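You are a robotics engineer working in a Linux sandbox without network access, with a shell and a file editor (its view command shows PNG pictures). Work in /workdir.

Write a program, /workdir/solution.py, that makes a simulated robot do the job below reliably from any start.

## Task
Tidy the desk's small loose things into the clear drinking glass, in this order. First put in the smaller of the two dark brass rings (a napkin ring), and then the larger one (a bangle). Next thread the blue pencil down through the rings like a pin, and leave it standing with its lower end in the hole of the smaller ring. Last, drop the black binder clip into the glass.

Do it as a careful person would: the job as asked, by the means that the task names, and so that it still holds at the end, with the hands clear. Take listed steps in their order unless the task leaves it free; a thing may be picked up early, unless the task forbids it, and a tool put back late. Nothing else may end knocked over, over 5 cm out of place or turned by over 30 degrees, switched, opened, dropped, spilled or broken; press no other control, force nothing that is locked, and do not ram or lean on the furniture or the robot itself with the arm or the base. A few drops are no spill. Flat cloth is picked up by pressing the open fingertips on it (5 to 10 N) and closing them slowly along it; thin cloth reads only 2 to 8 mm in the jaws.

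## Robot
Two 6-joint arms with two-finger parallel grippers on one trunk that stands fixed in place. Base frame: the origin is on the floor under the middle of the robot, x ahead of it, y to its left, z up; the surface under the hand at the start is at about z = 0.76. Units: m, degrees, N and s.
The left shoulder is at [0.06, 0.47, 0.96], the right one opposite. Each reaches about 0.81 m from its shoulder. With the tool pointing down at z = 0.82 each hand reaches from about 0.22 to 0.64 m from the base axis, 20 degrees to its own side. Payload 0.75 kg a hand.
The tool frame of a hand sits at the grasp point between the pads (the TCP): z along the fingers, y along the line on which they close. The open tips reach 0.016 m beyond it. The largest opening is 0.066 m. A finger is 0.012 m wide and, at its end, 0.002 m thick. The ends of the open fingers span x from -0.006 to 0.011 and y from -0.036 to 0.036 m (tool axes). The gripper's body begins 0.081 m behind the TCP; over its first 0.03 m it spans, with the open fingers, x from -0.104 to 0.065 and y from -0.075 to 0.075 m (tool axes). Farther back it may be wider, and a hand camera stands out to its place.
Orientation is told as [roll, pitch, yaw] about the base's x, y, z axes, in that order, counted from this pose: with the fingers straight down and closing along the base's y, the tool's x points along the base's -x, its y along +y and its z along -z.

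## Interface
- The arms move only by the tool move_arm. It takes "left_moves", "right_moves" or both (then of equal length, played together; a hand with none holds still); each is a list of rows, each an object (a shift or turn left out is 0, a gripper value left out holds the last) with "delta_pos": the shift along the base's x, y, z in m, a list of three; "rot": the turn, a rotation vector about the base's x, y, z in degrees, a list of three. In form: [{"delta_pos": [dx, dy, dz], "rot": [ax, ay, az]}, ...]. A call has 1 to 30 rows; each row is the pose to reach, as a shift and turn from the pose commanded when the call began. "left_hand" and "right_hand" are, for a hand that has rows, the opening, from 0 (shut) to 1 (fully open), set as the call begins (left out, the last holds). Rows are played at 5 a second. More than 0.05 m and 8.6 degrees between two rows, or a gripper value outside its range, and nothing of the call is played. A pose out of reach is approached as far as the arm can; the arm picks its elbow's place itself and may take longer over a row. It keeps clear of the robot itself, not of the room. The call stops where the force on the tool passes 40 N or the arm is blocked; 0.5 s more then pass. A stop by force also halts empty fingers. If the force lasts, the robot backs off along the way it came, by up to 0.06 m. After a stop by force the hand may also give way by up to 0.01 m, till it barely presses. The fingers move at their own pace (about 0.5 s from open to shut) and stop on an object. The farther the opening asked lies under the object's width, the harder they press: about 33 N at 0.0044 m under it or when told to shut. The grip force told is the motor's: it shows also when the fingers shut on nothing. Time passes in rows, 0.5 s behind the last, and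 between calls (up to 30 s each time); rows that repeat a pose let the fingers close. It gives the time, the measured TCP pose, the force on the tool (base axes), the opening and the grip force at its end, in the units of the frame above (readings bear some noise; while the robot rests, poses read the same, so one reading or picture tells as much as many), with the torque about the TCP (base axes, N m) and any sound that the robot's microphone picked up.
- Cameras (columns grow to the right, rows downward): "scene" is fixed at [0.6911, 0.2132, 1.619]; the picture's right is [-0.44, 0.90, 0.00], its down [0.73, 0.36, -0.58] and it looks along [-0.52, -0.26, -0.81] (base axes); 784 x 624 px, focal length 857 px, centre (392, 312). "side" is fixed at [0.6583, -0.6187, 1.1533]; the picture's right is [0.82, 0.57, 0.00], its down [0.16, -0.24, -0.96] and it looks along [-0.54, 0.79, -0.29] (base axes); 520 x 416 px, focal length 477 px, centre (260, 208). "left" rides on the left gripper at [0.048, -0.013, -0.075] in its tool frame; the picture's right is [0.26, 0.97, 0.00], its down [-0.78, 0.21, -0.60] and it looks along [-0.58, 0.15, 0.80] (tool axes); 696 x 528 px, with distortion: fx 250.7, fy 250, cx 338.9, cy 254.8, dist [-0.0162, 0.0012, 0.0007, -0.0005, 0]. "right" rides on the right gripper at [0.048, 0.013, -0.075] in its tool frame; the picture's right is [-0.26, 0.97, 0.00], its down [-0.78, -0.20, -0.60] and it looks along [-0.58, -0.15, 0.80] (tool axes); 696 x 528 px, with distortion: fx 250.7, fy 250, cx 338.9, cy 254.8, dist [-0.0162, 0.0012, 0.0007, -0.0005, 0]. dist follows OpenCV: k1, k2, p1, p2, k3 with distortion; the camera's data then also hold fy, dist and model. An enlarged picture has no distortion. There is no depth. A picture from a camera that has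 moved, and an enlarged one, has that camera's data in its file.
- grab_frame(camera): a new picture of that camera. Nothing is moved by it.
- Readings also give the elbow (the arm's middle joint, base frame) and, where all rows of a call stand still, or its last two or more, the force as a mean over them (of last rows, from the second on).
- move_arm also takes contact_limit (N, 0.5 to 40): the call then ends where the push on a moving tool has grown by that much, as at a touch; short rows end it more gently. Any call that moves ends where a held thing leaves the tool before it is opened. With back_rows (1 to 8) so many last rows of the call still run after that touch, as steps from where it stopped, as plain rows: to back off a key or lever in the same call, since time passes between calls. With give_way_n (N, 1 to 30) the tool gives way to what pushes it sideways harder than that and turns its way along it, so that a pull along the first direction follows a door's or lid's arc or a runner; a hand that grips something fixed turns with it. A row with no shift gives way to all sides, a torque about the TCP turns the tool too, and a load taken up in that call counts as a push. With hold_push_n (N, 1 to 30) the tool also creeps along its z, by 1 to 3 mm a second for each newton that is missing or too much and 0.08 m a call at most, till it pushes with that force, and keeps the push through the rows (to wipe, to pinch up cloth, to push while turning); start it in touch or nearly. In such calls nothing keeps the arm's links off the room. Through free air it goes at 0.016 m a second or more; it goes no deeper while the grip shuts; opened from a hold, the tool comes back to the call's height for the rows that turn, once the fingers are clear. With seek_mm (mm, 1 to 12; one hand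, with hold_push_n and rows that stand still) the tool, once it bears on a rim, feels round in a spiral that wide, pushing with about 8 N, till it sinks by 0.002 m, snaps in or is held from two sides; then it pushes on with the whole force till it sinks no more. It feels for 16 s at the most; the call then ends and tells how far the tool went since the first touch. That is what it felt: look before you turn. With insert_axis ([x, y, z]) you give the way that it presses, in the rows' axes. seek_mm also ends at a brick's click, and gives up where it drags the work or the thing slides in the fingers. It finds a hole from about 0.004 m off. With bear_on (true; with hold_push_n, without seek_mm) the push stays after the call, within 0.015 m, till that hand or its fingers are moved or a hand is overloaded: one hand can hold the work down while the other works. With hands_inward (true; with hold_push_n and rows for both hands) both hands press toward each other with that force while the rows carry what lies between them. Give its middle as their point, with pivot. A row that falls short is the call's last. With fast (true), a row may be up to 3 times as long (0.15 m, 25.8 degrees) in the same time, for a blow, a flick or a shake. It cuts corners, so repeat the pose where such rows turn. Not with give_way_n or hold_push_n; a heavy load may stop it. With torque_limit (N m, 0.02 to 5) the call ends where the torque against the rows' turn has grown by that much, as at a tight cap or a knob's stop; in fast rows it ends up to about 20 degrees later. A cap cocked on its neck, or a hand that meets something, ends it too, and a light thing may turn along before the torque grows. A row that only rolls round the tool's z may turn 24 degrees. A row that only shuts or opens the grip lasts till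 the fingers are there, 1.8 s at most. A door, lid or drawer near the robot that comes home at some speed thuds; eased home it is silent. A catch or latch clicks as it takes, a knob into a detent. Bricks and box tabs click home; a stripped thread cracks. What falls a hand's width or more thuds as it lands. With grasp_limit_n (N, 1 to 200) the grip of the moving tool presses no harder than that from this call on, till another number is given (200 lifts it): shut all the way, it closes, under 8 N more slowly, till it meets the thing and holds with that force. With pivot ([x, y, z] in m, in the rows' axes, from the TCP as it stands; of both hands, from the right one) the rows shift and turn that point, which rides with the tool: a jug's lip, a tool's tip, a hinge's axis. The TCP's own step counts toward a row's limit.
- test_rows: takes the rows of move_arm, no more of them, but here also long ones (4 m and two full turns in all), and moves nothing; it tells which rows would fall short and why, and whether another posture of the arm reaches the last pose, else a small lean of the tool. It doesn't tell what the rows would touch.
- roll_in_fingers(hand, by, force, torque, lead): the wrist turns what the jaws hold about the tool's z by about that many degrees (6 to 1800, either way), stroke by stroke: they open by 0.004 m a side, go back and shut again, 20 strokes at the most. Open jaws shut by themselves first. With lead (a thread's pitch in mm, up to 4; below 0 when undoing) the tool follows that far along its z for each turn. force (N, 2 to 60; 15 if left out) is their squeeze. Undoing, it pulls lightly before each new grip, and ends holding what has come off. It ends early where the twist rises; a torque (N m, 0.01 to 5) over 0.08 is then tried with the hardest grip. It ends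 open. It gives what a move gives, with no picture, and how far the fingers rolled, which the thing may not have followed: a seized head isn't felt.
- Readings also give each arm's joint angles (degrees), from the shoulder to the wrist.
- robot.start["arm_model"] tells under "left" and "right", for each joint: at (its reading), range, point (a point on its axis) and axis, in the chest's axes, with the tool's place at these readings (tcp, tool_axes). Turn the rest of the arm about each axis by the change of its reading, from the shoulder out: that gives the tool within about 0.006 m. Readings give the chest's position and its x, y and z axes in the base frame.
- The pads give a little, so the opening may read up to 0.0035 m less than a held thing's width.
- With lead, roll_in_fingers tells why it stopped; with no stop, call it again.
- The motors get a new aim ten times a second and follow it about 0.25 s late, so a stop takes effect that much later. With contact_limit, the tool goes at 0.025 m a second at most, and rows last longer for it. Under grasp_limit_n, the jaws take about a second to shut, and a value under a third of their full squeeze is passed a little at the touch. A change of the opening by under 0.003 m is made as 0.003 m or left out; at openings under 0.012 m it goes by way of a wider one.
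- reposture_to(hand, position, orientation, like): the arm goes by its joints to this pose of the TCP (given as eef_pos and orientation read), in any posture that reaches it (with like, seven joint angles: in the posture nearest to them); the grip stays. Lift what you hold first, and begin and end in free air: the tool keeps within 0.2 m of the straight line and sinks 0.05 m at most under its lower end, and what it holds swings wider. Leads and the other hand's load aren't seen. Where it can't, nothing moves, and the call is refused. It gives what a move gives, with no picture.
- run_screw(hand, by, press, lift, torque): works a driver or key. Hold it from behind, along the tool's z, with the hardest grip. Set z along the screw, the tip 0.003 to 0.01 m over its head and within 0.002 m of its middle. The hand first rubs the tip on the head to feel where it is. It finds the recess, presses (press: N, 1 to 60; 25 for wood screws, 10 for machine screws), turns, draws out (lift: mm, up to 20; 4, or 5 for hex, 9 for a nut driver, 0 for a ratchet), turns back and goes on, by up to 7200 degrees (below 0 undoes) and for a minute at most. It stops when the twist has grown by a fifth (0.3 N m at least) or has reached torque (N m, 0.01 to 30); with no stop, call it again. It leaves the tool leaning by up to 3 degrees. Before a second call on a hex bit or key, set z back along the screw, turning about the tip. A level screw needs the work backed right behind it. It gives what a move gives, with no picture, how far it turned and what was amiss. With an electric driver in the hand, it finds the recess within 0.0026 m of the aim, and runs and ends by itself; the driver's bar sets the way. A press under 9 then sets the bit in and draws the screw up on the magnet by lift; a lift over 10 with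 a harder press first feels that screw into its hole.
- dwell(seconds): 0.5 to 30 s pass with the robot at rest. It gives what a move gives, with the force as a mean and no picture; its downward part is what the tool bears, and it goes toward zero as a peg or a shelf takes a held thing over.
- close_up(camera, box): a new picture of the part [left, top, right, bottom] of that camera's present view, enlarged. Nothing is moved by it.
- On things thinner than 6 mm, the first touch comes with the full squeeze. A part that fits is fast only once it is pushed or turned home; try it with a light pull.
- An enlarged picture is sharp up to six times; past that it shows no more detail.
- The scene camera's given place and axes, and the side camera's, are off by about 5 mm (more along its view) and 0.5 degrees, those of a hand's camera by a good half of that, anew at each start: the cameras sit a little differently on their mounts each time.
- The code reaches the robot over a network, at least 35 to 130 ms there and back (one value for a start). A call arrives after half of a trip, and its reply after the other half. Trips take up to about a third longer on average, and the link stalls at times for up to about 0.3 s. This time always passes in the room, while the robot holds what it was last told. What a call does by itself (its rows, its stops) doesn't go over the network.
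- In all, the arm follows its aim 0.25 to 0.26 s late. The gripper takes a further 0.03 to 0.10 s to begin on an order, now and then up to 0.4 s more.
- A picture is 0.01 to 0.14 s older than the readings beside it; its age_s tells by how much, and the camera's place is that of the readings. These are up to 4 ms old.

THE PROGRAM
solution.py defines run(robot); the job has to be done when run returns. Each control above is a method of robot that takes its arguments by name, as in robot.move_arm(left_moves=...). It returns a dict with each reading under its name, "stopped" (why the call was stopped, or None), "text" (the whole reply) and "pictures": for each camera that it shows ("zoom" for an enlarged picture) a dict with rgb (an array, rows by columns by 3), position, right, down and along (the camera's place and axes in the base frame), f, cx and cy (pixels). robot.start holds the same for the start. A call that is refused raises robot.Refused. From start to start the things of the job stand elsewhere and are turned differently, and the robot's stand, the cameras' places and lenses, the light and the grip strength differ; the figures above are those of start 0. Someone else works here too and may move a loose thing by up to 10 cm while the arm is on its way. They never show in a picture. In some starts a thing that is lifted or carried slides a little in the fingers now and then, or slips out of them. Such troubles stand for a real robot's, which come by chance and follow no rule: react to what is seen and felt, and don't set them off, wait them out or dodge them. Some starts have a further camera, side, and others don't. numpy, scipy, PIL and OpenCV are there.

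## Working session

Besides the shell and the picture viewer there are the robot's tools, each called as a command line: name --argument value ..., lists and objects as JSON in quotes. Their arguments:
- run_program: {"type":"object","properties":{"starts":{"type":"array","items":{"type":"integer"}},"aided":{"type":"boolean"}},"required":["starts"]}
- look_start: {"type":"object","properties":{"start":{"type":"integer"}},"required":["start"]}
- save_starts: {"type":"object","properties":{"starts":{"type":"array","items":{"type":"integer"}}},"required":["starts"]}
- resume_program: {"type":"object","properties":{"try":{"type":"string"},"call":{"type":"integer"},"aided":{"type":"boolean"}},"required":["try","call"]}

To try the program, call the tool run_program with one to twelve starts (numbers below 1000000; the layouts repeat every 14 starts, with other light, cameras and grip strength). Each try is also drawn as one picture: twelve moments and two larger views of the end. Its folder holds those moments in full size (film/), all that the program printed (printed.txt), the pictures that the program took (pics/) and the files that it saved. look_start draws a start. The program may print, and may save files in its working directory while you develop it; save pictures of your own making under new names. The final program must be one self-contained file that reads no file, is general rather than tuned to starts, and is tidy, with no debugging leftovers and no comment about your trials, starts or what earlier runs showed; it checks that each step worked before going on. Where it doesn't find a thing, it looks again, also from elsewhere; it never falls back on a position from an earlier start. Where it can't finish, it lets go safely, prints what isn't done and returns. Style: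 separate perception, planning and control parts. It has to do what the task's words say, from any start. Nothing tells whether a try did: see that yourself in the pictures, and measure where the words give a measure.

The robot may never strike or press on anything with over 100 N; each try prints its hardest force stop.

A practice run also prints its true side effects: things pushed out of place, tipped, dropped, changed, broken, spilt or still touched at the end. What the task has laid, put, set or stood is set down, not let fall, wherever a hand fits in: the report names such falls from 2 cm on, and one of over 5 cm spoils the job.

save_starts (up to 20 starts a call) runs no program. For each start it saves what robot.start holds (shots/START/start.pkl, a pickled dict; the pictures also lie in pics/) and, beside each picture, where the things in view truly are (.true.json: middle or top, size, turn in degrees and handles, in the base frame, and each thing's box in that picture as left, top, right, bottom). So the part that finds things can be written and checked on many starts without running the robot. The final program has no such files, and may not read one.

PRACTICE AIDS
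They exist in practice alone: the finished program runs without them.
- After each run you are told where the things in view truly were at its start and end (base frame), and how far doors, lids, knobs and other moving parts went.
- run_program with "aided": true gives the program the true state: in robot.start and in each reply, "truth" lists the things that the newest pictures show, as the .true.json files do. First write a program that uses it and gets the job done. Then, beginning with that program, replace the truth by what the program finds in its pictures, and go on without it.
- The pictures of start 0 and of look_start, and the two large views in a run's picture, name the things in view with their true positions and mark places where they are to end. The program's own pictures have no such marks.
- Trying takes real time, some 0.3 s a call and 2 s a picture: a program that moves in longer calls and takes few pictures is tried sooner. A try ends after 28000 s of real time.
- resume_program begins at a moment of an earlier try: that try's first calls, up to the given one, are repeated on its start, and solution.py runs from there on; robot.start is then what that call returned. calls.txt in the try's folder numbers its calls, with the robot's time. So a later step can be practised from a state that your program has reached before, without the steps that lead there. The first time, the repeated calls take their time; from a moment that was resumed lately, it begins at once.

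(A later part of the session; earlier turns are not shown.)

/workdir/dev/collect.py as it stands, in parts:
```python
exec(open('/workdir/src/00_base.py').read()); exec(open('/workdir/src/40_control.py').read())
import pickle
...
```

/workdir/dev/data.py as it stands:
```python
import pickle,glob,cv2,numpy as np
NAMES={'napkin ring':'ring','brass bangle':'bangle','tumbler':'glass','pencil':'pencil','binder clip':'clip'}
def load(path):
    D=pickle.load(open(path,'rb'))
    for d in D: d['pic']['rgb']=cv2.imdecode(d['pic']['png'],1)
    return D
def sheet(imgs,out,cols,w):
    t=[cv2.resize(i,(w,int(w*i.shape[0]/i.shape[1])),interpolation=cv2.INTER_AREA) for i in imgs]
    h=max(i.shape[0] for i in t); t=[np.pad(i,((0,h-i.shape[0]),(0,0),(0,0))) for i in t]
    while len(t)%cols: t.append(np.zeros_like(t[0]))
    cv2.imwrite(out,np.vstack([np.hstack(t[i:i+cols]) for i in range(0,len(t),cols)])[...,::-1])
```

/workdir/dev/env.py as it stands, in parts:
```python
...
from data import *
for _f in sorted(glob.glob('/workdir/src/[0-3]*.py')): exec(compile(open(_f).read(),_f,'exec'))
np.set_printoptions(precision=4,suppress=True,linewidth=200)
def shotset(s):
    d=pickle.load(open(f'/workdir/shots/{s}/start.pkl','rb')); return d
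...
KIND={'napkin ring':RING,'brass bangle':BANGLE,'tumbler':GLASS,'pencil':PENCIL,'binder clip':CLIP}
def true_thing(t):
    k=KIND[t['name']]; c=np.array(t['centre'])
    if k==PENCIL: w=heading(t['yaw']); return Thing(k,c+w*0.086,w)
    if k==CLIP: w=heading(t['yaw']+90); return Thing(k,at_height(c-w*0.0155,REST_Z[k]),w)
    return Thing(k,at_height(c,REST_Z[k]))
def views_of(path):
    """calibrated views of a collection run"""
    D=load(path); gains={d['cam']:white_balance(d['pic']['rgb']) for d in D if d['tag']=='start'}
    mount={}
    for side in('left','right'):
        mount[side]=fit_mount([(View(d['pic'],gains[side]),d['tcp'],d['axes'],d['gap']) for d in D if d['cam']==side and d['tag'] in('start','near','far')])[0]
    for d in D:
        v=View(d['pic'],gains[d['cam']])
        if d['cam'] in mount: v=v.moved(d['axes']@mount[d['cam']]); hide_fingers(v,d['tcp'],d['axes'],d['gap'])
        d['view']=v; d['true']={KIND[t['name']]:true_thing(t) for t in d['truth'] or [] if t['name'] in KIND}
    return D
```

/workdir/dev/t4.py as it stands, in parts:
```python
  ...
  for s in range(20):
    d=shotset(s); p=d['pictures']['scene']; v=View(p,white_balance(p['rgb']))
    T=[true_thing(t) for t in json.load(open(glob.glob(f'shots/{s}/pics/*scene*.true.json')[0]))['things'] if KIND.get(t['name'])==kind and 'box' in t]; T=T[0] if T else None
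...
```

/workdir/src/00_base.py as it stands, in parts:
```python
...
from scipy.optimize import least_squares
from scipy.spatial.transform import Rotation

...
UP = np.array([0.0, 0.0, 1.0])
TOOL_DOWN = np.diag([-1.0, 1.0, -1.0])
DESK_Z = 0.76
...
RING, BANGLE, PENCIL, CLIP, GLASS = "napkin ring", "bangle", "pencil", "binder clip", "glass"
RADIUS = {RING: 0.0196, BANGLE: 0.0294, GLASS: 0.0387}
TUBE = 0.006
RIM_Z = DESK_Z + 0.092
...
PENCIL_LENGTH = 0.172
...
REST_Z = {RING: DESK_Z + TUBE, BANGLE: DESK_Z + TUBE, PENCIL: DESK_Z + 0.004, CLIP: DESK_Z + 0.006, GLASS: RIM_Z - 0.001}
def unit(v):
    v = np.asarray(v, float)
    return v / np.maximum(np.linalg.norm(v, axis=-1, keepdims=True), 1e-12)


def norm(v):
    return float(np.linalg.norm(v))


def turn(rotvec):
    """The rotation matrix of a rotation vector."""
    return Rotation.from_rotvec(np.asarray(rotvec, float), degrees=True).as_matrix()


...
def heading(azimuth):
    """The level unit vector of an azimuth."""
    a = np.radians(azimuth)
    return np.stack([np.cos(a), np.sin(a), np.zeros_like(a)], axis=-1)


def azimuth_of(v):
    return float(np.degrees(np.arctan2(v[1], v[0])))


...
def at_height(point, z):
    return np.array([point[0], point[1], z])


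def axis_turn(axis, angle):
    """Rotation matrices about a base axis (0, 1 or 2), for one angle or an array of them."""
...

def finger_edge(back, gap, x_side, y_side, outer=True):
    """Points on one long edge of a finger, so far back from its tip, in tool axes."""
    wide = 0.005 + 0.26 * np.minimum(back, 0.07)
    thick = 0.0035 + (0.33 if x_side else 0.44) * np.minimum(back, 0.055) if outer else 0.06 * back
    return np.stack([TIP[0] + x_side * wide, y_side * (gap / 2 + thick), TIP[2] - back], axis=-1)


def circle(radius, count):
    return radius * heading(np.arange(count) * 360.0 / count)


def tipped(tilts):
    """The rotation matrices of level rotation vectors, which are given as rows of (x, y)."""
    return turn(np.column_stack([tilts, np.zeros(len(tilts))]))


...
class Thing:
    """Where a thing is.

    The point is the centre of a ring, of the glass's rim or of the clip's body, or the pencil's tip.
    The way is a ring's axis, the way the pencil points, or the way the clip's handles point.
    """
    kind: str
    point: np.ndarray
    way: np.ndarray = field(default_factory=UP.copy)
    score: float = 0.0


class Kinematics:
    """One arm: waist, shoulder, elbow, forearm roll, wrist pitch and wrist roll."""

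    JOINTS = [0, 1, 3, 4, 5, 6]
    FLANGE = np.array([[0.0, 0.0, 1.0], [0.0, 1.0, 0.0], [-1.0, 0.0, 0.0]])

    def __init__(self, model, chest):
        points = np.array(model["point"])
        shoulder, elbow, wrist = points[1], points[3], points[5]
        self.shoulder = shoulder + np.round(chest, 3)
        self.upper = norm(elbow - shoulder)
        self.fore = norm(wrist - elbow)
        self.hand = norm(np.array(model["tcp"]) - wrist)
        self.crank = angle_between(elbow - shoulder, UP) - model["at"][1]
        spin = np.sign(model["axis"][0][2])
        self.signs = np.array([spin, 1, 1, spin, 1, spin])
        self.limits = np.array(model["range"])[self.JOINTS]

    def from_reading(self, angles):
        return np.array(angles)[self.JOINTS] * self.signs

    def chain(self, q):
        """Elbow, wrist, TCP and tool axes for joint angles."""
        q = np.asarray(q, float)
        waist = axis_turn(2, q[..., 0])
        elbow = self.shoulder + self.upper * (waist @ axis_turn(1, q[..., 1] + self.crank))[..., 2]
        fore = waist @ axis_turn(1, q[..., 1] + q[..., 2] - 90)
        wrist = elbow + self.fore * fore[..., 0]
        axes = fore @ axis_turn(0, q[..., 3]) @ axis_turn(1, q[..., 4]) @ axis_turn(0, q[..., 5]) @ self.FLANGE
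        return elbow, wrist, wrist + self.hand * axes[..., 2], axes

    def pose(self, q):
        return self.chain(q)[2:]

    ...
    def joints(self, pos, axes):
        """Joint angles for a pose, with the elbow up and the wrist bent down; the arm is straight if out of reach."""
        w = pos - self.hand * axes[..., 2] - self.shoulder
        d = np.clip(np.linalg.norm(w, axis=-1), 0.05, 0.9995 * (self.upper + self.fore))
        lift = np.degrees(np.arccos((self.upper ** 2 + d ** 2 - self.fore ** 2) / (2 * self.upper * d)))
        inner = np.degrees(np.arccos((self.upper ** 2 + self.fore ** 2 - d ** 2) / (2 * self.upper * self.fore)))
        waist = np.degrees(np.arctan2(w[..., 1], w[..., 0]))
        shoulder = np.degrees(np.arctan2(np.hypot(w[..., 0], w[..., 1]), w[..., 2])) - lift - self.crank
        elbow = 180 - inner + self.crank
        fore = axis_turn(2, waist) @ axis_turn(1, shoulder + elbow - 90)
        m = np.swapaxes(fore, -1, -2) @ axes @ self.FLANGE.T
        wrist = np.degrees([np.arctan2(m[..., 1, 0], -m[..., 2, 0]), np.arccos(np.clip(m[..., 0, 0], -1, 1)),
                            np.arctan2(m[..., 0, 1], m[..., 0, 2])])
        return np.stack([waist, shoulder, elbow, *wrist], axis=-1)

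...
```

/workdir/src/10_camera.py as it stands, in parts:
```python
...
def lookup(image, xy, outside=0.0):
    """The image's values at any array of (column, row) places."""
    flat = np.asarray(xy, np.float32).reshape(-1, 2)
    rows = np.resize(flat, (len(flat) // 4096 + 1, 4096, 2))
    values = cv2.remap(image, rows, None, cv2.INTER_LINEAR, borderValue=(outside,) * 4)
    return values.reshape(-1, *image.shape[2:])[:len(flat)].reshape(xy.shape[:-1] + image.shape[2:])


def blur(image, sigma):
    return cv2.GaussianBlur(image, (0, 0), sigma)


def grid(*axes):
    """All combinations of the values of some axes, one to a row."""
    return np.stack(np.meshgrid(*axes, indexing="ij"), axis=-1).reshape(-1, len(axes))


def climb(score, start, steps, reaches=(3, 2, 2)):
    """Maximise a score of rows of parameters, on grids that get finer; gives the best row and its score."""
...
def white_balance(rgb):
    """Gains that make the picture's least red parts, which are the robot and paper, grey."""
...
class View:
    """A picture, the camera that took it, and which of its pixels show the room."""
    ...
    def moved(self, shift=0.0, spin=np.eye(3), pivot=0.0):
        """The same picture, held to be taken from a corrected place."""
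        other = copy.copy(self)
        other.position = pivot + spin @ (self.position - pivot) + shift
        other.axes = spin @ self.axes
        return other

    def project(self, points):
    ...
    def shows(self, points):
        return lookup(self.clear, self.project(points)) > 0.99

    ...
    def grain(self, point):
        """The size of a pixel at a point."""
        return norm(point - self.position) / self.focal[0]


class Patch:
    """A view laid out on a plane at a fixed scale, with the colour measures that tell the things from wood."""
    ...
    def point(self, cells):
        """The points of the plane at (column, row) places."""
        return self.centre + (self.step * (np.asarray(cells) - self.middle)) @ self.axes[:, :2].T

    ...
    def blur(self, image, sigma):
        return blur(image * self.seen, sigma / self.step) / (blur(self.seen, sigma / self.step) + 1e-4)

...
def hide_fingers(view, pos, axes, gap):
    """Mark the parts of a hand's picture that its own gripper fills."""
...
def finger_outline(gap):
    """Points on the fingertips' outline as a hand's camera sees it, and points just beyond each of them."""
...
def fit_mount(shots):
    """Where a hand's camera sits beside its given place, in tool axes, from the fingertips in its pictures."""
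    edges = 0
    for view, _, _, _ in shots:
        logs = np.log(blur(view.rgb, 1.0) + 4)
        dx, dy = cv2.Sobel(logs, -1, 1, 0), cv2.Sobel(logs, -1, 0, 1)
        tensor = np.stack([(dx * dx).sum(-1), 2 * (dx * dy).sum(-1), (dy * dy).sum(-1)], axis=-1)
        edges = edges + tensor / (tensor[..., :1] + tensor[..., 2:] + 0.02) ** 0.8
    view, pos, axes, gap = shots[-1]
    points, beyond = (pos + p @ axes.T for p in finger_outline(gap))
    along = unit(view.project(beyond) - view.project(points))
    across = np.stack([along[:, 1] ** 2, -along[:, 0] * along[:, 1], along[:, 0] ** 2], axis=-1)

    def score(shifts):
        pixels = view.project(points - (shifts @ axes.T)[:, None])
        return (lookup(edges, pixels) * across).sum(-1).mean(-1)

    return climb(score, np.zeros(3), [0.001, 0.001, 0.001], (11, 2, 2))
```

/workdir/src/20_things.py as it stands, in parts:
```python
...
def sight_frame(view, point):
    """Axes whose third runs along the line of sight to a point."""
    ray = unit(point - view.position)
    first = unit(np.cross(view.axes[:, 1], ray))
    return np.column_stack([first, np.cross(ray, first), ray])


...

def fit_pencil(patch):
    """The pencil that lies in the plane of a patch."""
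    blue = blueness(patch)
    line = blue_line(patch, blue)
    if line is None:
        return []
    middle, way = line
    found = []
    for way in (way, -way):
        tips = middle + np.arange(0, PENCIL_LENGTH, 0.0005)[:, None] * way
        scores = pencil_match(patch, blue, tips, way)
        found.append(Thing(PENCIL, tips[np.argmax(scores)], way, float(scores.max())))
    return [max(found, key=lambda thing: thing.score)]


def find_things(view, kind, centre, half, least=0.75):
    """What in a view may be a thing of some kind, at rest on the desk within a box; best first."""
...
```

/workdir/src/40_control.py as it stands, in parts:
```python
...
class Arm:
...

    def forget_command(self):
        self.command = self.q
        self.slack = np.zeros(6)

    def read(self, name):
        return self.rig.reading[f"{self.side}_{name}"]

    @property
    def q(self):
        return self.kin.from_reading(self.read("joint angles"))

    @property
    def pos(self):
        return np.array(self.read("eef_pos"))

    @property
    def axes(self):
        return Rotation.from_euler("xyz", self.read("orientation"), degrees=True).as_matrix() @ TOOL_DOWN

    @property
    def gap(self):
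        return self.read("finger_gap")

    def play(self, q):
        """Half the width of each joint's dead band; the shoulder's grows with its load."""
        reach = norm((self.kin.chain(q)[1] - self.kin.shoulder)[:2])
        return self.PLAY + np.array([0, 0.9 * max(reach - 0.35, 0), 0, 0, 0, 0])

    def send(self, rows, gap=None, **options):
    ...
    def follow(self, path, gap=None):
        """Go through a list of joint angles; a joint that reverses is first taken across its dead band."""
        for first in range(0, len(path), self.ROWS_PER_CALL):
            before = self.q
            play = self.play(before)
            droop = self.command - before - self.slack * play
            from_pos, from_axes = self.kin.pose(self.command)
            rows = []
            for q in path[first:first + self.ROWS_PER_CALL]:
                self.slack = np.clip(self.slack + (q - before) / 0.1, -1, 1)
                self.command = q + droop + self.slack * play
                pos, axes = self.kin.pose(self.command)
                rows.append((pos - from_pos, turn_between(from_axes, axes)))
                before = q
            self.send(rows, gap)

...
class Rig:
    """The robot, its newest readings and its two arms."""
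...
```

```bash
cd /workdir; cat > dev/t5.py <<'E'
exec(open('/workdir/dev/env.py').read())
for s in range(14,21):
    D=views_of(f'runs/012_start{s}/data.pkl')
    for side in('left','right'):
        obs=[]; per=[]
        for d in D:
            if d['cam']!=side or d['tag']=='tips' or d['tag'].startswith('zoom'): continue
            o=[]
            for kind in(RING,BANGLE,GLASS):
                T=d['true'].get(kind)
                if T is None or not d['view'].shows(T.point): continue
                F=find_things(d['view'],kind,T.point,(0.04,0.04))
                if F and F[0].score>0.52: o.append((d['tcp'],F[0].point,T.point,d['view'].position,d['tag']+':'+kind))
            obs+=o
        def res(x):
            S=turn(x[:3]); r=[]
            for tcp,p,t,cam,_ in obs:
                e=tcp+x[3:]/1000+S@(p-tcp)-t; u=unit(p-cam); L=norm(p-cam); a=e@u
                r.append(np.r_[(e-a*u)*1000,a/L*100])
            return np.array(r)
        x=least_squares(lambda x:np.r_[res(x).ravel(),x[3:]/3],np.zeros(6),loss='soft_l1',f_scale=2).x; r=res(x)
        k=np.array([o[4].split(':')[1] for o in obs])
        print(s,side,len(obs),x.round(1),'lat rms',np.sqrt((r[:,:3]**2).sum(1).mean()).round(1),'depth% ',[(r[k==q,3].mean().round(1),r[k==q,3].std().round(1)) for q in(RING,BANGLE,GLASS) if (k==q).any()], [(o[4][:5],np.linalg.norm(e[:3]).round(1)) for o,e in zip(obs,r) if o[4][:3]=='low'])
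E
python3 dev/t5.py | sed 's/np.float64//g'
```

```text
14 left 9 [-2.3  0.  -0.1 -2.1 -4.   1.4] lat rms 1.4 depth%  [((0.6), (0.6)), ((0.9), (0.5)), ((2.0), (0.7))] [('low p', (2.4)), ('low t', (0.6)), ('low t', (1.0))]
14 right 10 [-2.4  0.  -4.2  4.1 -4.3  1.7] lat rms 1.1 depth%  [((0.6), (0.4)), ((0.1), (0.2)), ((-1.5), (0.5))] [('low n', (0.7)), ('low n', (0.3)), ('low b', (1.6))]
15 left 10 [-0.8 -0.7 -3.4 -3.  -2.5  2.6] lat rms 0.9 depth%  [((0.1), (0.2)), ((0.1), (1.6)), ((0.3), (0.6))] [('low b', (0.6)), ('low t', (0.6)), ('low t', (0.3))]
15 right 9 [-0.4 -1.3 -0.  -0.1  0.5  1.1] lat rms 1.1 depth%  [((0.8), (0.6)), ((0.8), (0.8)), ((-0.4), (0.7))] [('low n', (0.6)), ('low b', (0.7))]
16 left 12 [ 1.  -5.3 -0.9 -1.4 -4.3 -1.5] lat rms 3.1 depth%  [((0.8), (0.6)), ((0.0), (0.5)), ((1.3), (0.4))] [('low n', (1.1)), ('low t', (1.2)), ('low t', (5.2)), ('low t', (2.6))]
16 right 9 [-0.9  1.5 -2.7  0.8 -3.5  2.8] lat rms 0.9 depth%  [((1.8), (0.5)), ((-0.3), (0.3)), ((-1.3), (1.2))] [('low b', (0.7))]
17 left 10 [-0.7 -1.9 -4.1 -2.9 -5.3  4.1] lat rms 1.4 depth%  [((0.2), (0.6)), ((1.2), (1.0)), ((-0.0), (0.1))] [('low t', (0.5)), ('low t', (0.3))]
17 right 11 [ 2.5  3.7 -1.9  0.2 -3.6  3.1] lat rms 2.4 depth%  [((-0.2), (0.6)), ((-0.4), (0.7)), ((0.5), (0.3))] [('low n', (0.4)), ('low b', (1.1))]
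18 left 6 [ 2.9 -6.5 -1.1 -0.1 -5.9  2.1] lat rms 1.4 depth%  [((1.4), (0.0)), ((-0.0), (0.9)), ((0.2), (0.8))] [('low t', (0.0))]
18 right 12 [-1.6 -0.3  2.1  0.6 -0.6  1.9] lat rms 1.0 depth%  [((0.2), (0.9)), ((0.3), (0.4)), ((-1.3), (0.1))] [('low n', (1.4)), ('low b', (1.5)), ('low b', (1.3))]
19 left 10 [ 1.3 -2.7  0.3 -1.4 -5.1  1.4] lat rms 1.1 depth%  [((0.3), (0.3)), ((0.8), (0.6)), ((-0.3), (0.5))] [('low t', (0.3)), ('low t', (0.5)), ('low t', (0.1))]
19 right 17 [-0.8  1.9  0.2  1.9 -5.5  0.4] lat rms 1.9 depth%  [((0.8), (0.5)), ((-0.2), (0.5)), ((-1.6), (2.2))] [('low b', (1.0)), ('low b', (1.1))]
20 left 6 [-1.7  4.6 -2.4  0.9  8.6  3.1] lat rms 3.2 depth%  [((-0.6), (0.0)), ((-0.3), (0.4)), ((0.6), (1.7))] [('low t', (1.6))]
20 right 11 [ 1.4  1.1 -1.9 -1.2  1.2  3.9] lat rms 1.4 depth%  [((0.7), (0.5)), ((-0.2), (0.5)), ((-0.2), (0.1))] [('low n', (1.5)), ('low b', (0.9))]
```

```bash
cd /workdir; cat > dev/t6.py <<'E'
exec(open('/workdir/dev/env.py').read())
ims=[]
for s,cam in ((0,'scene'),(1,'scene'),(3,'scene'),(10,'scene'),(11,'scene'),(1,'side'),(4,'side'),(8,'side')):
    d=shotset(s); p=d['pictures'][cam]; v=View(p,white_balance(p['rgb']))
    im=np.clip(v.rgb*1.7,0,255).astype(np.uint8)
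    for (x,z),col in (((0.19,0.83),(0,255,0)),((0.19,0.79),(255,255,0)),((0.17,0.83),(0,200,255))):
        for c in v.project(np.array([[x,y,z] for y in np.arange(-0.6,0.6,0.02)])): cv2.circle(im,(int(c[0]),int(c[1])),1,col,-1)
    cv2.putText(im,f'{s} {v.position.round(2)}',(2,20),0,0.6,(255,255,0)); ims.append(im)
sheet(ims,'v/a.png',4,500)
E
python3 dev/t6.py
```

```text
(no output)
```

View /workdir/v/a.png

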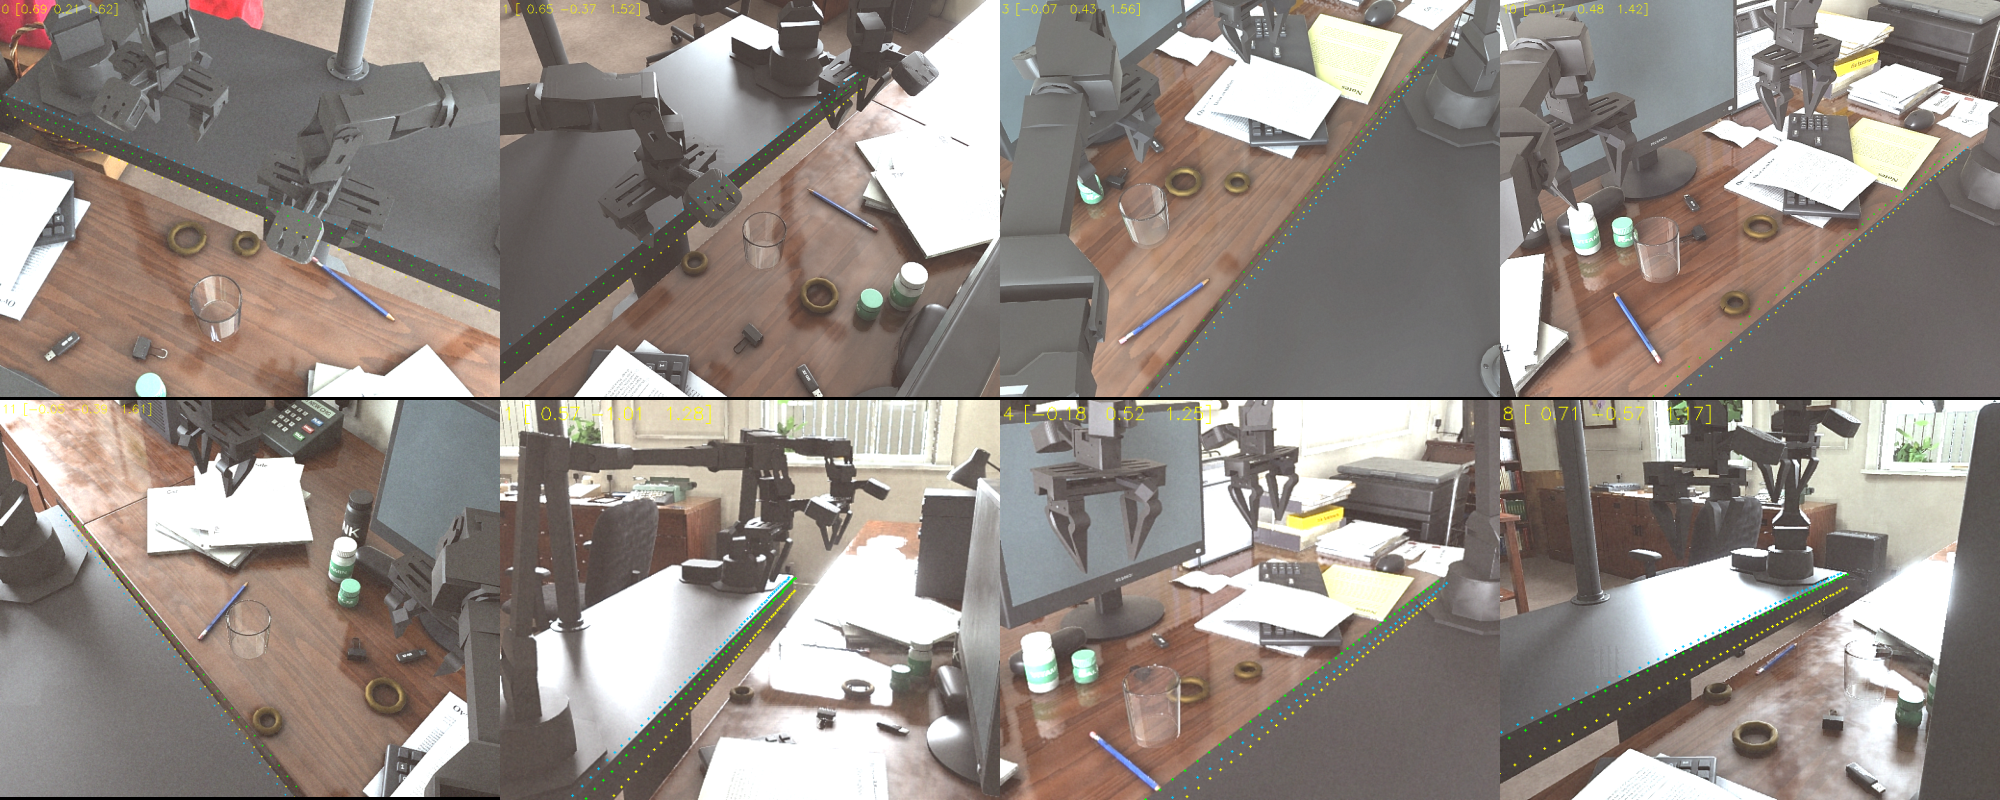

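```bash
cd /workdir; python3 - <<'E'
s=open('/workdir/src/00_base.py').read()
s=s.replace('''        self.limits = np.array(model["range"])[self.JOINTS]
''','''        self.limits = np.sort(np.array(model["range"])[self.JOINTS] * self.signs[:, None])
        self.skew, self.offset = np.eye(3), np.zeros(3)
''')
s=s.replace('''    """One arm: waist, shoulder, elbow, forearm roll, wrist pitch and wrist roll."""
''','''    """One arm: waist, shoulder, elbow, forearm roll, wrist pitch and wrist roll.

    The hand truly lies a little off its readings: turned by the skew, and shifted by the offset.
    """
''')
s=s.replace('''        """Elbow, wrist, TCP and tool axes for joint angles."""''','''        """Elbow, wrist, TCP and tool axes for joint angles, as the robot reckons them."""''')
a=s.index('    def pose(self, q):'); b=s.index('        d = np.clip(np.linalg.norm(w')
s=s[:a]+'''    def corrected(self, pos, axes):
        return pos + self.offset, self.skew @ axes

    def pose(self, q):
        return self.corrected(*self.chain(q)[2:])

    def to_wrist(self, pos, axes):
        return pos - self.offset - self.hand * axes[..., 2] @ self.skew - self.shoulder

    def stretch(self, pos, axes):
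        """The wrist's distance from the shoulder, as a share of the most that it can be."""
        return np.linalg.norm(self.to_wrist(pos, axes), axis=-1) / (self.upper + self.fore)

    def within_reach(self, pos, axes):
        """The place nearest to a given one, at its height, that the arm reaches with ease."""
        w = self.to_wrist(pos, axes)
        most = np.sqrt(max((0.975 * (self.upper + self.fore)) ** 2 - w[2] ** 2, 0.04))
        return pos - unit(at_height(w, 0)) * max(norm(w[:2]) - most, 0)

    def joints(self, pos, axes):
        """Joint angles for a pose, with the elbow up and the wrist bent down; the arm is straight if out of reach."""
        w = self.to_wrist(pos, axes)
'''+s[b:]
s=s.replace("m = np.swapaxes(fore, -1, -2) @ axes @ self.FLANGE.T","m = np.swapaxes(fore, -1, -2) @ self.skew.T @ axes @ self.FLANGE.T")
s=s.replace('''def finger_edge(''','''def tool_axes(yaw, pitch):
    """The tool's axes with its camera facing an azimuth, and its fingers raised that way from straight down."""
    return axis_turn(2, yaw) @ axis_turn(1, -np.asarray(pitch, float)) @ TOOL_DOWN


def finger_edge(''')
s=s.replace('''    score: float = 0.0

''','''    score: float = 0.0

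    def placed(self, pos, axes):
        """A thing given in tool axes, in the room."""
        return replace(self, point=pos + axes @ self.point, way=axes @ self.way)

    def held(self, pos, axes):
        """A thing given in the room, in tool axes."""
        return replace(self, point=(self.point - pos) @ axes, way=self.way @ axes)

    def frame(self):
        """Axes whose third is the thing's way."""
        first = unit(np.cross([0.3, 0.95, 0.1], self.way))
        return np.column_stack([first, np.cross(self.way, first), self.way])

    def spine(self):
        """The centres of a chain of balls that fills the thing, and the balls' radius."""
        if self.kind == PENCIL:
            return self.point - np.linspace(0, PENCIL_LENGTH, 18)[:, None] * self.way, 0.005
        if self.kind == CLIP:
            return self.point + np.linspace(0, 0.032, 4)[:, None] * self.way, 0.015
        return self.point + circle(RADIUS[self.kind], 16) @ self.frame().T, TUBE

''')
open('/workdir/src/00_base.py','w').write(s)

s=open('/workdir/src/20_things.py').read()
s+='''

def fit_tilted_ring(views, guess, tilts, depths, least=0.6):
    """Fit a ring that needn't lie level to some views, starting from the best of some tilts and heights."""
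    matches = []
    for view in views:
        patch = Patch(view, guess.point, 0.07, np.clip(0.8 * view.grain(guess.point), 0.0005, 0.001),
                      sight_frame(view, guess.point))
        matches.append(partial(ring_match, patch, patch.blur(patch.brass, 0.001), guess.kind, least))
    frame = guess.frame()

    def score(rows):
        return np.mean([match(guess.point + rows[:, :3], frame @ tipped(rows[:, 3:])) for match in matches], axis=0)

    rough = grid([0], [0], depths, tilts, tilts)
    best, value = climb(score, rough[np.argmax(score(rough))], [0.002, 0.002, 0.002, 5, 5], (2, 2))
    return Thing(guess.kind, guess.point + best[:3], (frame @ tipped(best[None, 3:]))[0, :, 2], value)


def fit_upright_pencil(views, guess, doubt):
    """Fit a pencil that points down to its lines in some views; the score counts the views that agree."""
    middle = guess.point - 0.07 * guess.way
    planes = []
    for view in views:
        facing = unit(np.cross(guess.way, middle - view.position))
        patch = Patch(view, middle, (0.075, 0.115), 0.0008, np.column_stack([facing, guess.way, np.cross(facing, guess.way)]))
        for seen in fit_pencil(patch, guess.way):
            if seen.score > 0.2:
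                planes.append((view, seen, unit(np.cross(seen.point - view.position, seen.way))))
    frame = guess.frame()

    def pencil(x):
        return replace(guess, point=guess.point + x[:3], way=unit(frame @ [x[3], x[4], 1]))

    def errors(x):
        trial = pencil(x)
        ends = trial.point - np.array([[0.03], [0.12]]) * trial.way
        rows = []
        for view, seen, normal in planes:
            lengthwise = np.cross(normal, unit(seen.point - view.position)) @ (trial.point - view.position)
            rows.append(np.r_[(ends - view.position) @ normal / (0.0005 + view.grain(middle)),
                              lengthwise / 0.004 * (seen.score > 0.55)])
        return np.reshape(rows, (-1, 3))

    fit = least_squares(lambda x: np.r_[errors(x).ravel(), x / ([doubt] * 3 + [8 * doubt] * 2)], np.zeros(5),
                        x_scale=0.01, loss="soft_l1")
    return replace(pencil(fit.x), score=float((abs(errors(fit.x)[:, :2]) < 2.5).all(axis=1).sum()))
'''
s=s.replace('''def fit_pencil(patch):
    """The pencil that lies in the plane of a patch."""''','''def fit_pencil(patch, pointing=None):
    """The pencil that lies in the plane of a patch, and points roughly some way if that is known."""''')
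s=s.replace("    for way in (way, -way):\n","    for way in (way, -way) if pointing is None else [way if way @ pointing > 0 else -way]:\n")
open('/workdir/src/20_things.py','w').write(s)
E
cat > src/25_room.py <<'E'


# ======================================================================================
# Perception: the cameras together, and the room
# ======================================================================================

WORK_CENTRE, WORK_HALF = np.array([0.44, 0.03, DESK_Z]), (0.25, 0.36)
SURE = {RING: 0.5, BANGLE: 0.5, GLASS: 0.42, PENCIL: 0.45, CLIP: 0.47}


@dataclass
class Shot:
    """A picture as the robot gives it; for a hand's camera, with that hand's readings."""
    camera: str
    view: View
    pos: np.ndarray
    axes: np.ndarray = None
    gap: float = None


def agreed(sightings):
    """Of the sightings of one kind of thing, those about the place that most of them name."""
    def about(thing):
        return [(shot, other) for shot, other in sightings if norm((other.point - thing.point)[:2]) < 0.05]

    return max((about(thing) for _, thing in sightings), key=lambda group: sum(t.score ** 3 for _, t in group), default=[])


def register(sightings, hands):
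    """The turn and shift of each camera, and the places of the things, that bring all sightings into agreement."""
    cameras = sorted({shot.camera for shot, _ in sightings})
    kinds = sorted({thing.kind for _, thing in sightings})
    doubts = np.array([[3.5] * 3 + [0.004] * 3 if camera in hands else [0.5] * 3 + [0.007] * 3 for camera in cameras])
    rough = np.array([np.mean([t.point[:2] for _, t in sightings if t.kind == kind], axis=0) for kind in kinds])

    def unpack(x):
        errors = x[:doubts.size].reshape(doubts.shape) * doubts
        places = rough + 0.01 * x[doubts.size:].reshape(rough.shape)
        return ({camera: (turn(error[:3]), error[3:]) for camera, error in zip(cameras, errors)},
                {kind: at_height(place, REST_Z[kind]) for kind, place in zip(kinds, places)})

    def misfit(x):
        errors, places = unpack(x)
        rows = [x[:doubts.size]]
        for shot, thing in sightings:
            spin, shift = errors[shot.camera]
            miss = (places[thing.kind] - shift - shot.pos) @ spin + shot.pos - thing.point
            ray = thing.point - shot.view.position
            along = miss @ unit(ray)
            sideways = 0.002 if thing.kind in RADIUS else 0.004
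            rows.append(np.r_[(miss - along * unit(ray)) / sideways,
                              along / (0.002 + 0.02 * norm(ray)) * (thing.kind in RADIUS)])
        return np.concatenate(rows)

    return unpack(least_squares(misfit, np.zeros(doubts.size + rough.size), loss="soft_l1").x)


class Eyes:
    """Takes pictures, and knows how far each camera lies off its given place."""

    def __init__(self, rig):
        self.rig = rig
        pictures = rig.reading["pictures"]
        self.gains = {camera: white_balance(picture["rgb"]) for camera, picture in pictures.items()}
        self.fixed = [camera for camera in pictures if camera not in rig.arms]
        self.mounts = {side: np.zeros(3) for side in rig.arms}
        self.errors = {camera: (np.eye(3), np.zeros(3)) for camera in pictures}
        self.first = [self.wrap(camera, picture) for camera, picture in pictures.items()]

    def wrap(self, camera, picture):
        view = View(picture, self.gains[camera])
        arm = self.rig.arms.get(camera)
        return Shot(camera, view, *arm.told_pose, arm.gap) if arm else Shot(camera, view, view.position)

    def shoot(self, camera):
        return self.wrap(camera, self.rig.robot.grab_frame(camera=camera)["pictures"][camera])

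    def mounted(self, shot):
        """A shot with a hand's camera put where it truly sits on the hand."""
        if shot.camera not in self.mounts:
            return shot
        view = shot.view.moved(shot.axes @ self.mounts[shot.camera])
        hide_fingers(view, shot.pos, shot.axes, shot.gap)
        return replace(shot, view=view)

    def corrected(self, shot):
        spin, shift = self.errors[shot.camera]
        return self.mounted(shot).view.moved(shift, spin, shot.pos)

    def look(self, camera):
        return self.corrected(self.shoot(camera))

    def sight(self, side):
        """What a hand's camera sees with the fingers open, in tool axes."""
        shot = next(self.mounted(shot) for shot in self.first if shot.camera == side)
        return shot.view.moved(-shot.pos, shot.axes.T, shot.pos)

    def calibrate(self, shots):
        """Find the cameras' errors from pictures that were taken with the fingers open."""
        for side in self.mounts:
            self.mounts[side] = fit_mount([shot for shot in shots if shot.camera == side])
        shots = [self.mounted(shot) for shot in shots if shot.camera != "side"]
        sightings = []
        for kind in SURE:
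            sightings += agreed([(shot, thing) for shot in shots
                                 for thing in find_things(shot.view, kind, WORK_CENTRE, WORK_HALF)[:1]
                                 if thing.score > SURE[kind] + (0.1 if kind == PENCIL else 0.03)])
        if not sightings:
            return {}
        errors, places = register(sightings, self.mounts)
        self.errors.update(errors)
        for side, arm in self.rig.arms.items():
            arm.kin.skew, arm.kin.offset = self.errors[side]
        best = {thing.kind: (shot, thing) for shot, thing in sorted(sightings, key=lambda pair: pair[1].score)}
        return {kind: replace(thing, point=places[kind], way=UP if kind in RADIUS else
                              heading(azimuth_of(self.errors[shot.camera][0] @ thing.way)))
                for kind, (shot, thing) in best.items()}


def on_plane(view, point, z):
    """Where the line of sight through a point meets a level plane."""
    ray = point - view.position
    return view.position + ray * (z - view.position[2]) / ray[2]


def spot(view, kind, centre=WORK_CENTRE, half=WORK_HALF, least=0.75):
    """The thing of some kind that a view shows at rest on the desk, or None."""
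    for thing in find_things(view, kind, centre, half, least)[:1]:
        if thing.score > SURE[kind]:
            near = norm(thing.point - view.position) < 0.25
            return thing if near else replace(thing, point=on_plane(view, thing.point, REST_Z[kind]))
    return None


class Room:
    """The things, and the clutter that the hands have to keep clear of."""

    CELL = 0.008
    LOW, HIGH = np.array([0.19, -0.5, DESK_Z + 0.004]), np.array([0.8, 0.55, DESK_Z + 0.27])
    PAPER_TOP, CLUTTER_TOP, BACK = DESK_Z + 0.05, DESK_Z + 0.135, 0.65
    STAND_FRONT, STAND_TOP = 0.18, 0.832

    def __init__(self, views, things):
        self.things = things
        self.done = set()
        ticks = [np.arange(low, high, self.CELL) for low, high in zip(self.LOW, self.HIGH)]
        cells = grid(*ticks).reshape(*map(len, ticks), 3)
        filled = (cells[..., 2] < self.CLUTTER_TOP) | (cells[..., 0] > self.BACK)
        pale, shown = 0, 0
        for view in views:
            wood, paper = self.surfaces(view)
            filled &= lookup(wood, view.project(cells)) < 0.5
            pale = pale + lookup(paper, view.project(cells[:, :, 2]))
            shown = shown + view.shows(cells[:, :, 2])
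        paper = ndimage.binary_opening(pale > 0.4 * shown + 0.1, np.ones((8, 8)))
        filled &= ~(ndimage.binary_dilation(paper, iterations=5)[..., None] & (cells[..., 2] > self.PAPER_TOP))
        filled = np.logical_and.accumulate(filled, axis=2)
        filled &= ndimage.binary_opening(filled[..., 0], np.ones((2, 2)))[..., None]
        self.distance = self.CELL * (ndimage.distance_transform_edt(~filled) - ndimage.distance_transform_edt(filled))

    def surfaces(self, view):
        """Which pixels of a view show bare wood or one of the things, and which show paper."""
        red, green, blue = np.moveaxis(np.log(blur(view.rgb, 1.0) + 4), -1, 0)
        redness, light = red - blue, (red + green + blue) / 3
        sample = (view.clear > 0) & (redness > 0.15)
        if sample.sum() < 500:
            return 0 * view.clear, 0 * view.clear
        wood = (red - green > max(0.3 * np.median((red - green)[sample]), 0.07)).astype(np.float32)
        paper = (light > np.median(light[sample]) + 0.5) * (1 - wood)
        for thing in self.things.values():
            centres, radius = thing.spine()
            if thing.kind == GLASS:
                centres = np.vstack([centres, centres - [0, 0, RIM_Z - DESK_Z]])
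            balls = centres[:, None] + (radius + 0.006) * np.vstack([circle(1.0, 8), UP])
            cv2.fillConvexPoly(wood, cv2.convexHull(view.project(balls.reshape(-1, 3)).astype(np.int32)), 1)
        return cv2.erode(wood * view.clear, np.ones((3, 3))), paper * view.clear

    def from_clutter(self, points):
        """The distance to where clutter may be; it is negative inside."""
        inside = np.clip(points, self.LOW, self.HIGH - self.CELL)
        index = np.round((inside - self.LOW) / self.CELL).astype(int)
        return self.distance[index[..., 0], index[..., 1], index[..., 2]] + np.linalg.norm(points - inside, axis=-1)

    def from_glass(self, points, hollow=False):
        out = np.linalg.norm((points - self.things[GLASS].point)[..., :2], axis=-1) - 0.038
        over = points[..., 2] - RIM_Z
        if hollow:
            return np.hypot(out - 0.055 * np.minimum(over, 0), np.maximum(over, 0)) - 0.002
        over = over - 0.008 * (BANGLE in self.done)
        return np.where((out > 0) & (over > 0), np.hypot(out, over), np.maximum(out, over)) - 0.002

    def from_known(self, points, skip=(), hollow=False):
        """The distance to the robot's stand, the glass and the loose things."""
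        ahead, over = points[..., 0] - self.STAND_FRONT, points[..., 2] - self.STAND_TOP
        distance = np.where((ahead > 0) & (over > 0), np.hypot(ahead, over), np.maximum(ahead, over))
        distance = np.minimum(distance, self.from_glass(points, hollow))
        for kind, thing in self.things.items():
            if kind != GLASS and kind not in skip and (kind == PENCIL or kind not in self.done):
                centres, radius = thing.spine()
                near = np.linalg.norm(points - centres.mean(axis=0), axis=-1) < 0.05 + norm(np.ptp(centres, axis=0)) / 2
                distance[near] = np.minimum(distance[near], cKDTree(centres).query(points[near])[0] - radius)
        return distance

    def follow_glass(self, glass):
        """Take a new place of the glass, with all that is in it."""
        shift = glass.point - self.things[GLASS].point
        for kind in self.done | {GLASS}:
            self.things[kind] = replace(self.things[kind], point=self.things[kind].point + shift)
        return norm(shift[:2])
E
python3 - <<'E'
s=open('/workdir/src/00_base.py').read()
s=s.replace("from scipy.spatial.transform","from scipy.spatial import cKDTree\nfrom scipy.spatial.transform")
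open('/workdir/src/00_base.py','w').write(s)
s=open('/workdir/src/10_camera.py').read()
s=s.replace("    for view, _, _, _ in shots:\n        logs = np.log(blur(view.rgb, 1.0) + 4)","    for shot in shots:\n        logs = np.log(blur(shot.view.rgb, 1.0) + 4)")
s=s.replace("""    view, pos, axes, gap = shots[-1]
    points, beyond = (pos + p @ axes.T for p in finger_outline(gap))""","""    view, axes = shots[-1].view, shots[-1].axes
    points, beyond = (shots[-1].pos + p @ axes.T for p in finger_outline(shots[-1].gap))""")
s=s.replace("[0.001, 0.001, 0.001], (11, 2, 2))","[0.001, 0.001, 0.001], (11, 2, 2))[0]")
open('/workdir/src/10_camera.py','w').write(s)
s=open('/workdir/dev/env.py').read()
s=s.replace("fit_mount([(View(d['pic'],gains[side]),d['tcp'],d['axes'],d['gap']) for d in D if d['cam']==side and d['tag'] in('start','near','far')])[0]","fit_mount([Shot(side,View(d['pic'],gains[side]),d['tcp'],d['axes'],d['gap']) for d in D if d['cam']==side and d['tag'] in('start','near','far')])")
s=s.replace("[0-3]*.py","[0-4]*.py")
open('/workdir/dev/env.py','w').write(s)

s=open('/workdir/src/40_control.py').read()
a=s.index('    @property\n    def pos'); b=s.index('    @property\n    def gap')
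s=s[:a]+'''    @property
    def told_pose(self):
        axes = Rotation.from_euler("xyz", self.read("orientation"), degrees=True).as_matrix() @ TOOL_DOWN
        return np.array(self.read("eef_pos")), axes

    @property
    def pos(self):
        return self.kin.corrected(*self.told_pose)[0]

    @property
    def axes(self):
        return self.kin.corrected(*self.told_pose)[1]

'''+s[b:]
s=s.replace("from_pos, from_axes = self.kin.pose(self.command)","from_pos, from_axes = self.kin.chain(self.command)[2:]")
s=s.replace("pos, axes = self.kin.pose(self.command)","pos, axes = self.kin.chain(self.command)[2:]")
open('/workdir/src/40_control.py','w').write(s)
E
cat >> dev/env.py <<'E'
class FakeRobot:
    def __init__(s,start): s.start=start
def offline(s):
    """rig, eyes and room from a collection run"""
    D=load(f'/workdir/runs/012_start{s}/data.pkl'); st=shotset(s%20)
    st['pictures']={d['cam']:d['pic'] for d in D if d['tag']=='start'}
    rig=Rig(FakeRobot(st)); eyes=Eyes(rig)
    shots=[Shot(d['cam'],View(d['pic'],eyes.gains[d['cam']]),d['pic']['position'] if d['tcp'] is None else d['tcp'],d['axes'],d['gap']) for d in D if d['tag'] in('start','near','far')]
    eyes.first=shots[:4]
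    things=eyes.calibrate(shots); room=Room([eyes.corrected(x) for x in shots],things)
    T={}
    for d in D[:10]:
        for t in d['truth'] or []: T[t['name']+(str(t['centre']) if t['name']=='lid' else '')]=t
    return rig,eyes,room,T
E
cat > dev/t7.py <<'E'
exec(open('/workdir/dev/env.py').read())
ims=[]
for s in range(14,21):
    t0=time.time(); rig,eyes,room,T=offline(s)
    print(s,round(time.time()-t0),{c:np.r_[Rotation.from_matrix(e[0]).as_rotvec(degrees=True),e[1]*1000].round(1).tolist() for c,e in eyes.errors.items() if c in('left','right')},[((room.things[k].point-true_thing(T[n]).point)[:2]*1000).round().tolist() for n,k in KIND.items() if k in room.things])
    h=(room.distance<0).sum(2)*room.CELL; im=cv2.applyColorMap(np.clip(h/0.16*255,0,255).astype(np.uint8),cv2.COLORMAP_JET)[...,::-1]; im=cv2.resize(im,None,fx=4,fy=4,interpolation=0)
    for n,t in T.items():
        c=((np.array(t['centre'])-room.LOW)/room.CELL+0.5)*4; cv2.circle(im,(int(c[1]),int(c[0])),3,(255,255,255),-1); cv2.putText(im,n[:4],(int(c[1]),int(c[0])),0,0.4,(255,255,255))
    ims.append(im)
sheet(ims,'v/a.png',3,528)
E
python3 dev/t7.py
```

```text
14 14 {'right': [-1.8, 0.4, -4.3, 0.3, 0.2, -0.1], 'left': [-2.1, 1.0, -0.3, 0.5, 0.0, -0.0]} [[-5.0, 7.0], [-5.0, 7.0], [-5.0, 6.0], [-6.0, 9.0], [-6.0, 5.0]]
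15 14 {'right': [-0.6, -1.2, -0.1, 1.1, 1.0, 0.9], 'left': [-1.2, -0.4, -3.6, -0.4, -1.7, 1.6]} [[1.0, -2.0], [1.0, -1.0], [1.0, -2.0], [-3.0, -1.0], [2.0, -3.0]]
16 14 {'right': [-0.6, 1.8, -2.9, -0.9, 1.2, 2.3], 'left': [1.5, -4.3, -0.2, 0.3, -1.1, -0.5]} [[-3.0, 8.0], [-4.0, 7.0], [-2.0, 5.0], [-4.0, 7.0], [-2.0, 5.0]]
17 12 {'right': [2.2, 3.5, -2.5, -0.4, 1.3, 3.2], 'left': [-0.8, -2.1, -4.5, 0.0, -1.5, 2.3]} [[1.0, 4.0], [1.0, 3.0], [3.0, 2.0], [3.0, 2.0], [2.0, 4.0]]
18 13 {'right': [-1.1, 0.4, 2.1, -0.9, -0.4, 1.9], 'left': [2.4, -5.1, -1.0, 0.9, 0.1, 0.9]} [[-5.0, 3.0], [-5.0, 3.0], [-5.0, 3.0], [-7.0, 4.0], [-2.0, -0.0]]
19 13 {'right': [-0.9, 1.6, -0.6, 0.2, 0.8, 0.5], 'left': [1.5, -3.0, -0.0, 0.9, -0.7, 0.6]} [[2.0, 5.0], [0.0, 4.0], [3.0, 3.0], [6.0, 3.0], [2.0, 3.0]]
20 13 {'right': [1.1, 1.3, -1.8, 2.0, -1.2, 3.2], 'left': [-0.8, 3.6, -3.2, -1.1, 0.8, 3.8]} [[2.0, -4.0], [0.0, -3.0], [1.0, -6.0], [2.0, -2.0], [1.0, -2.0]]
```

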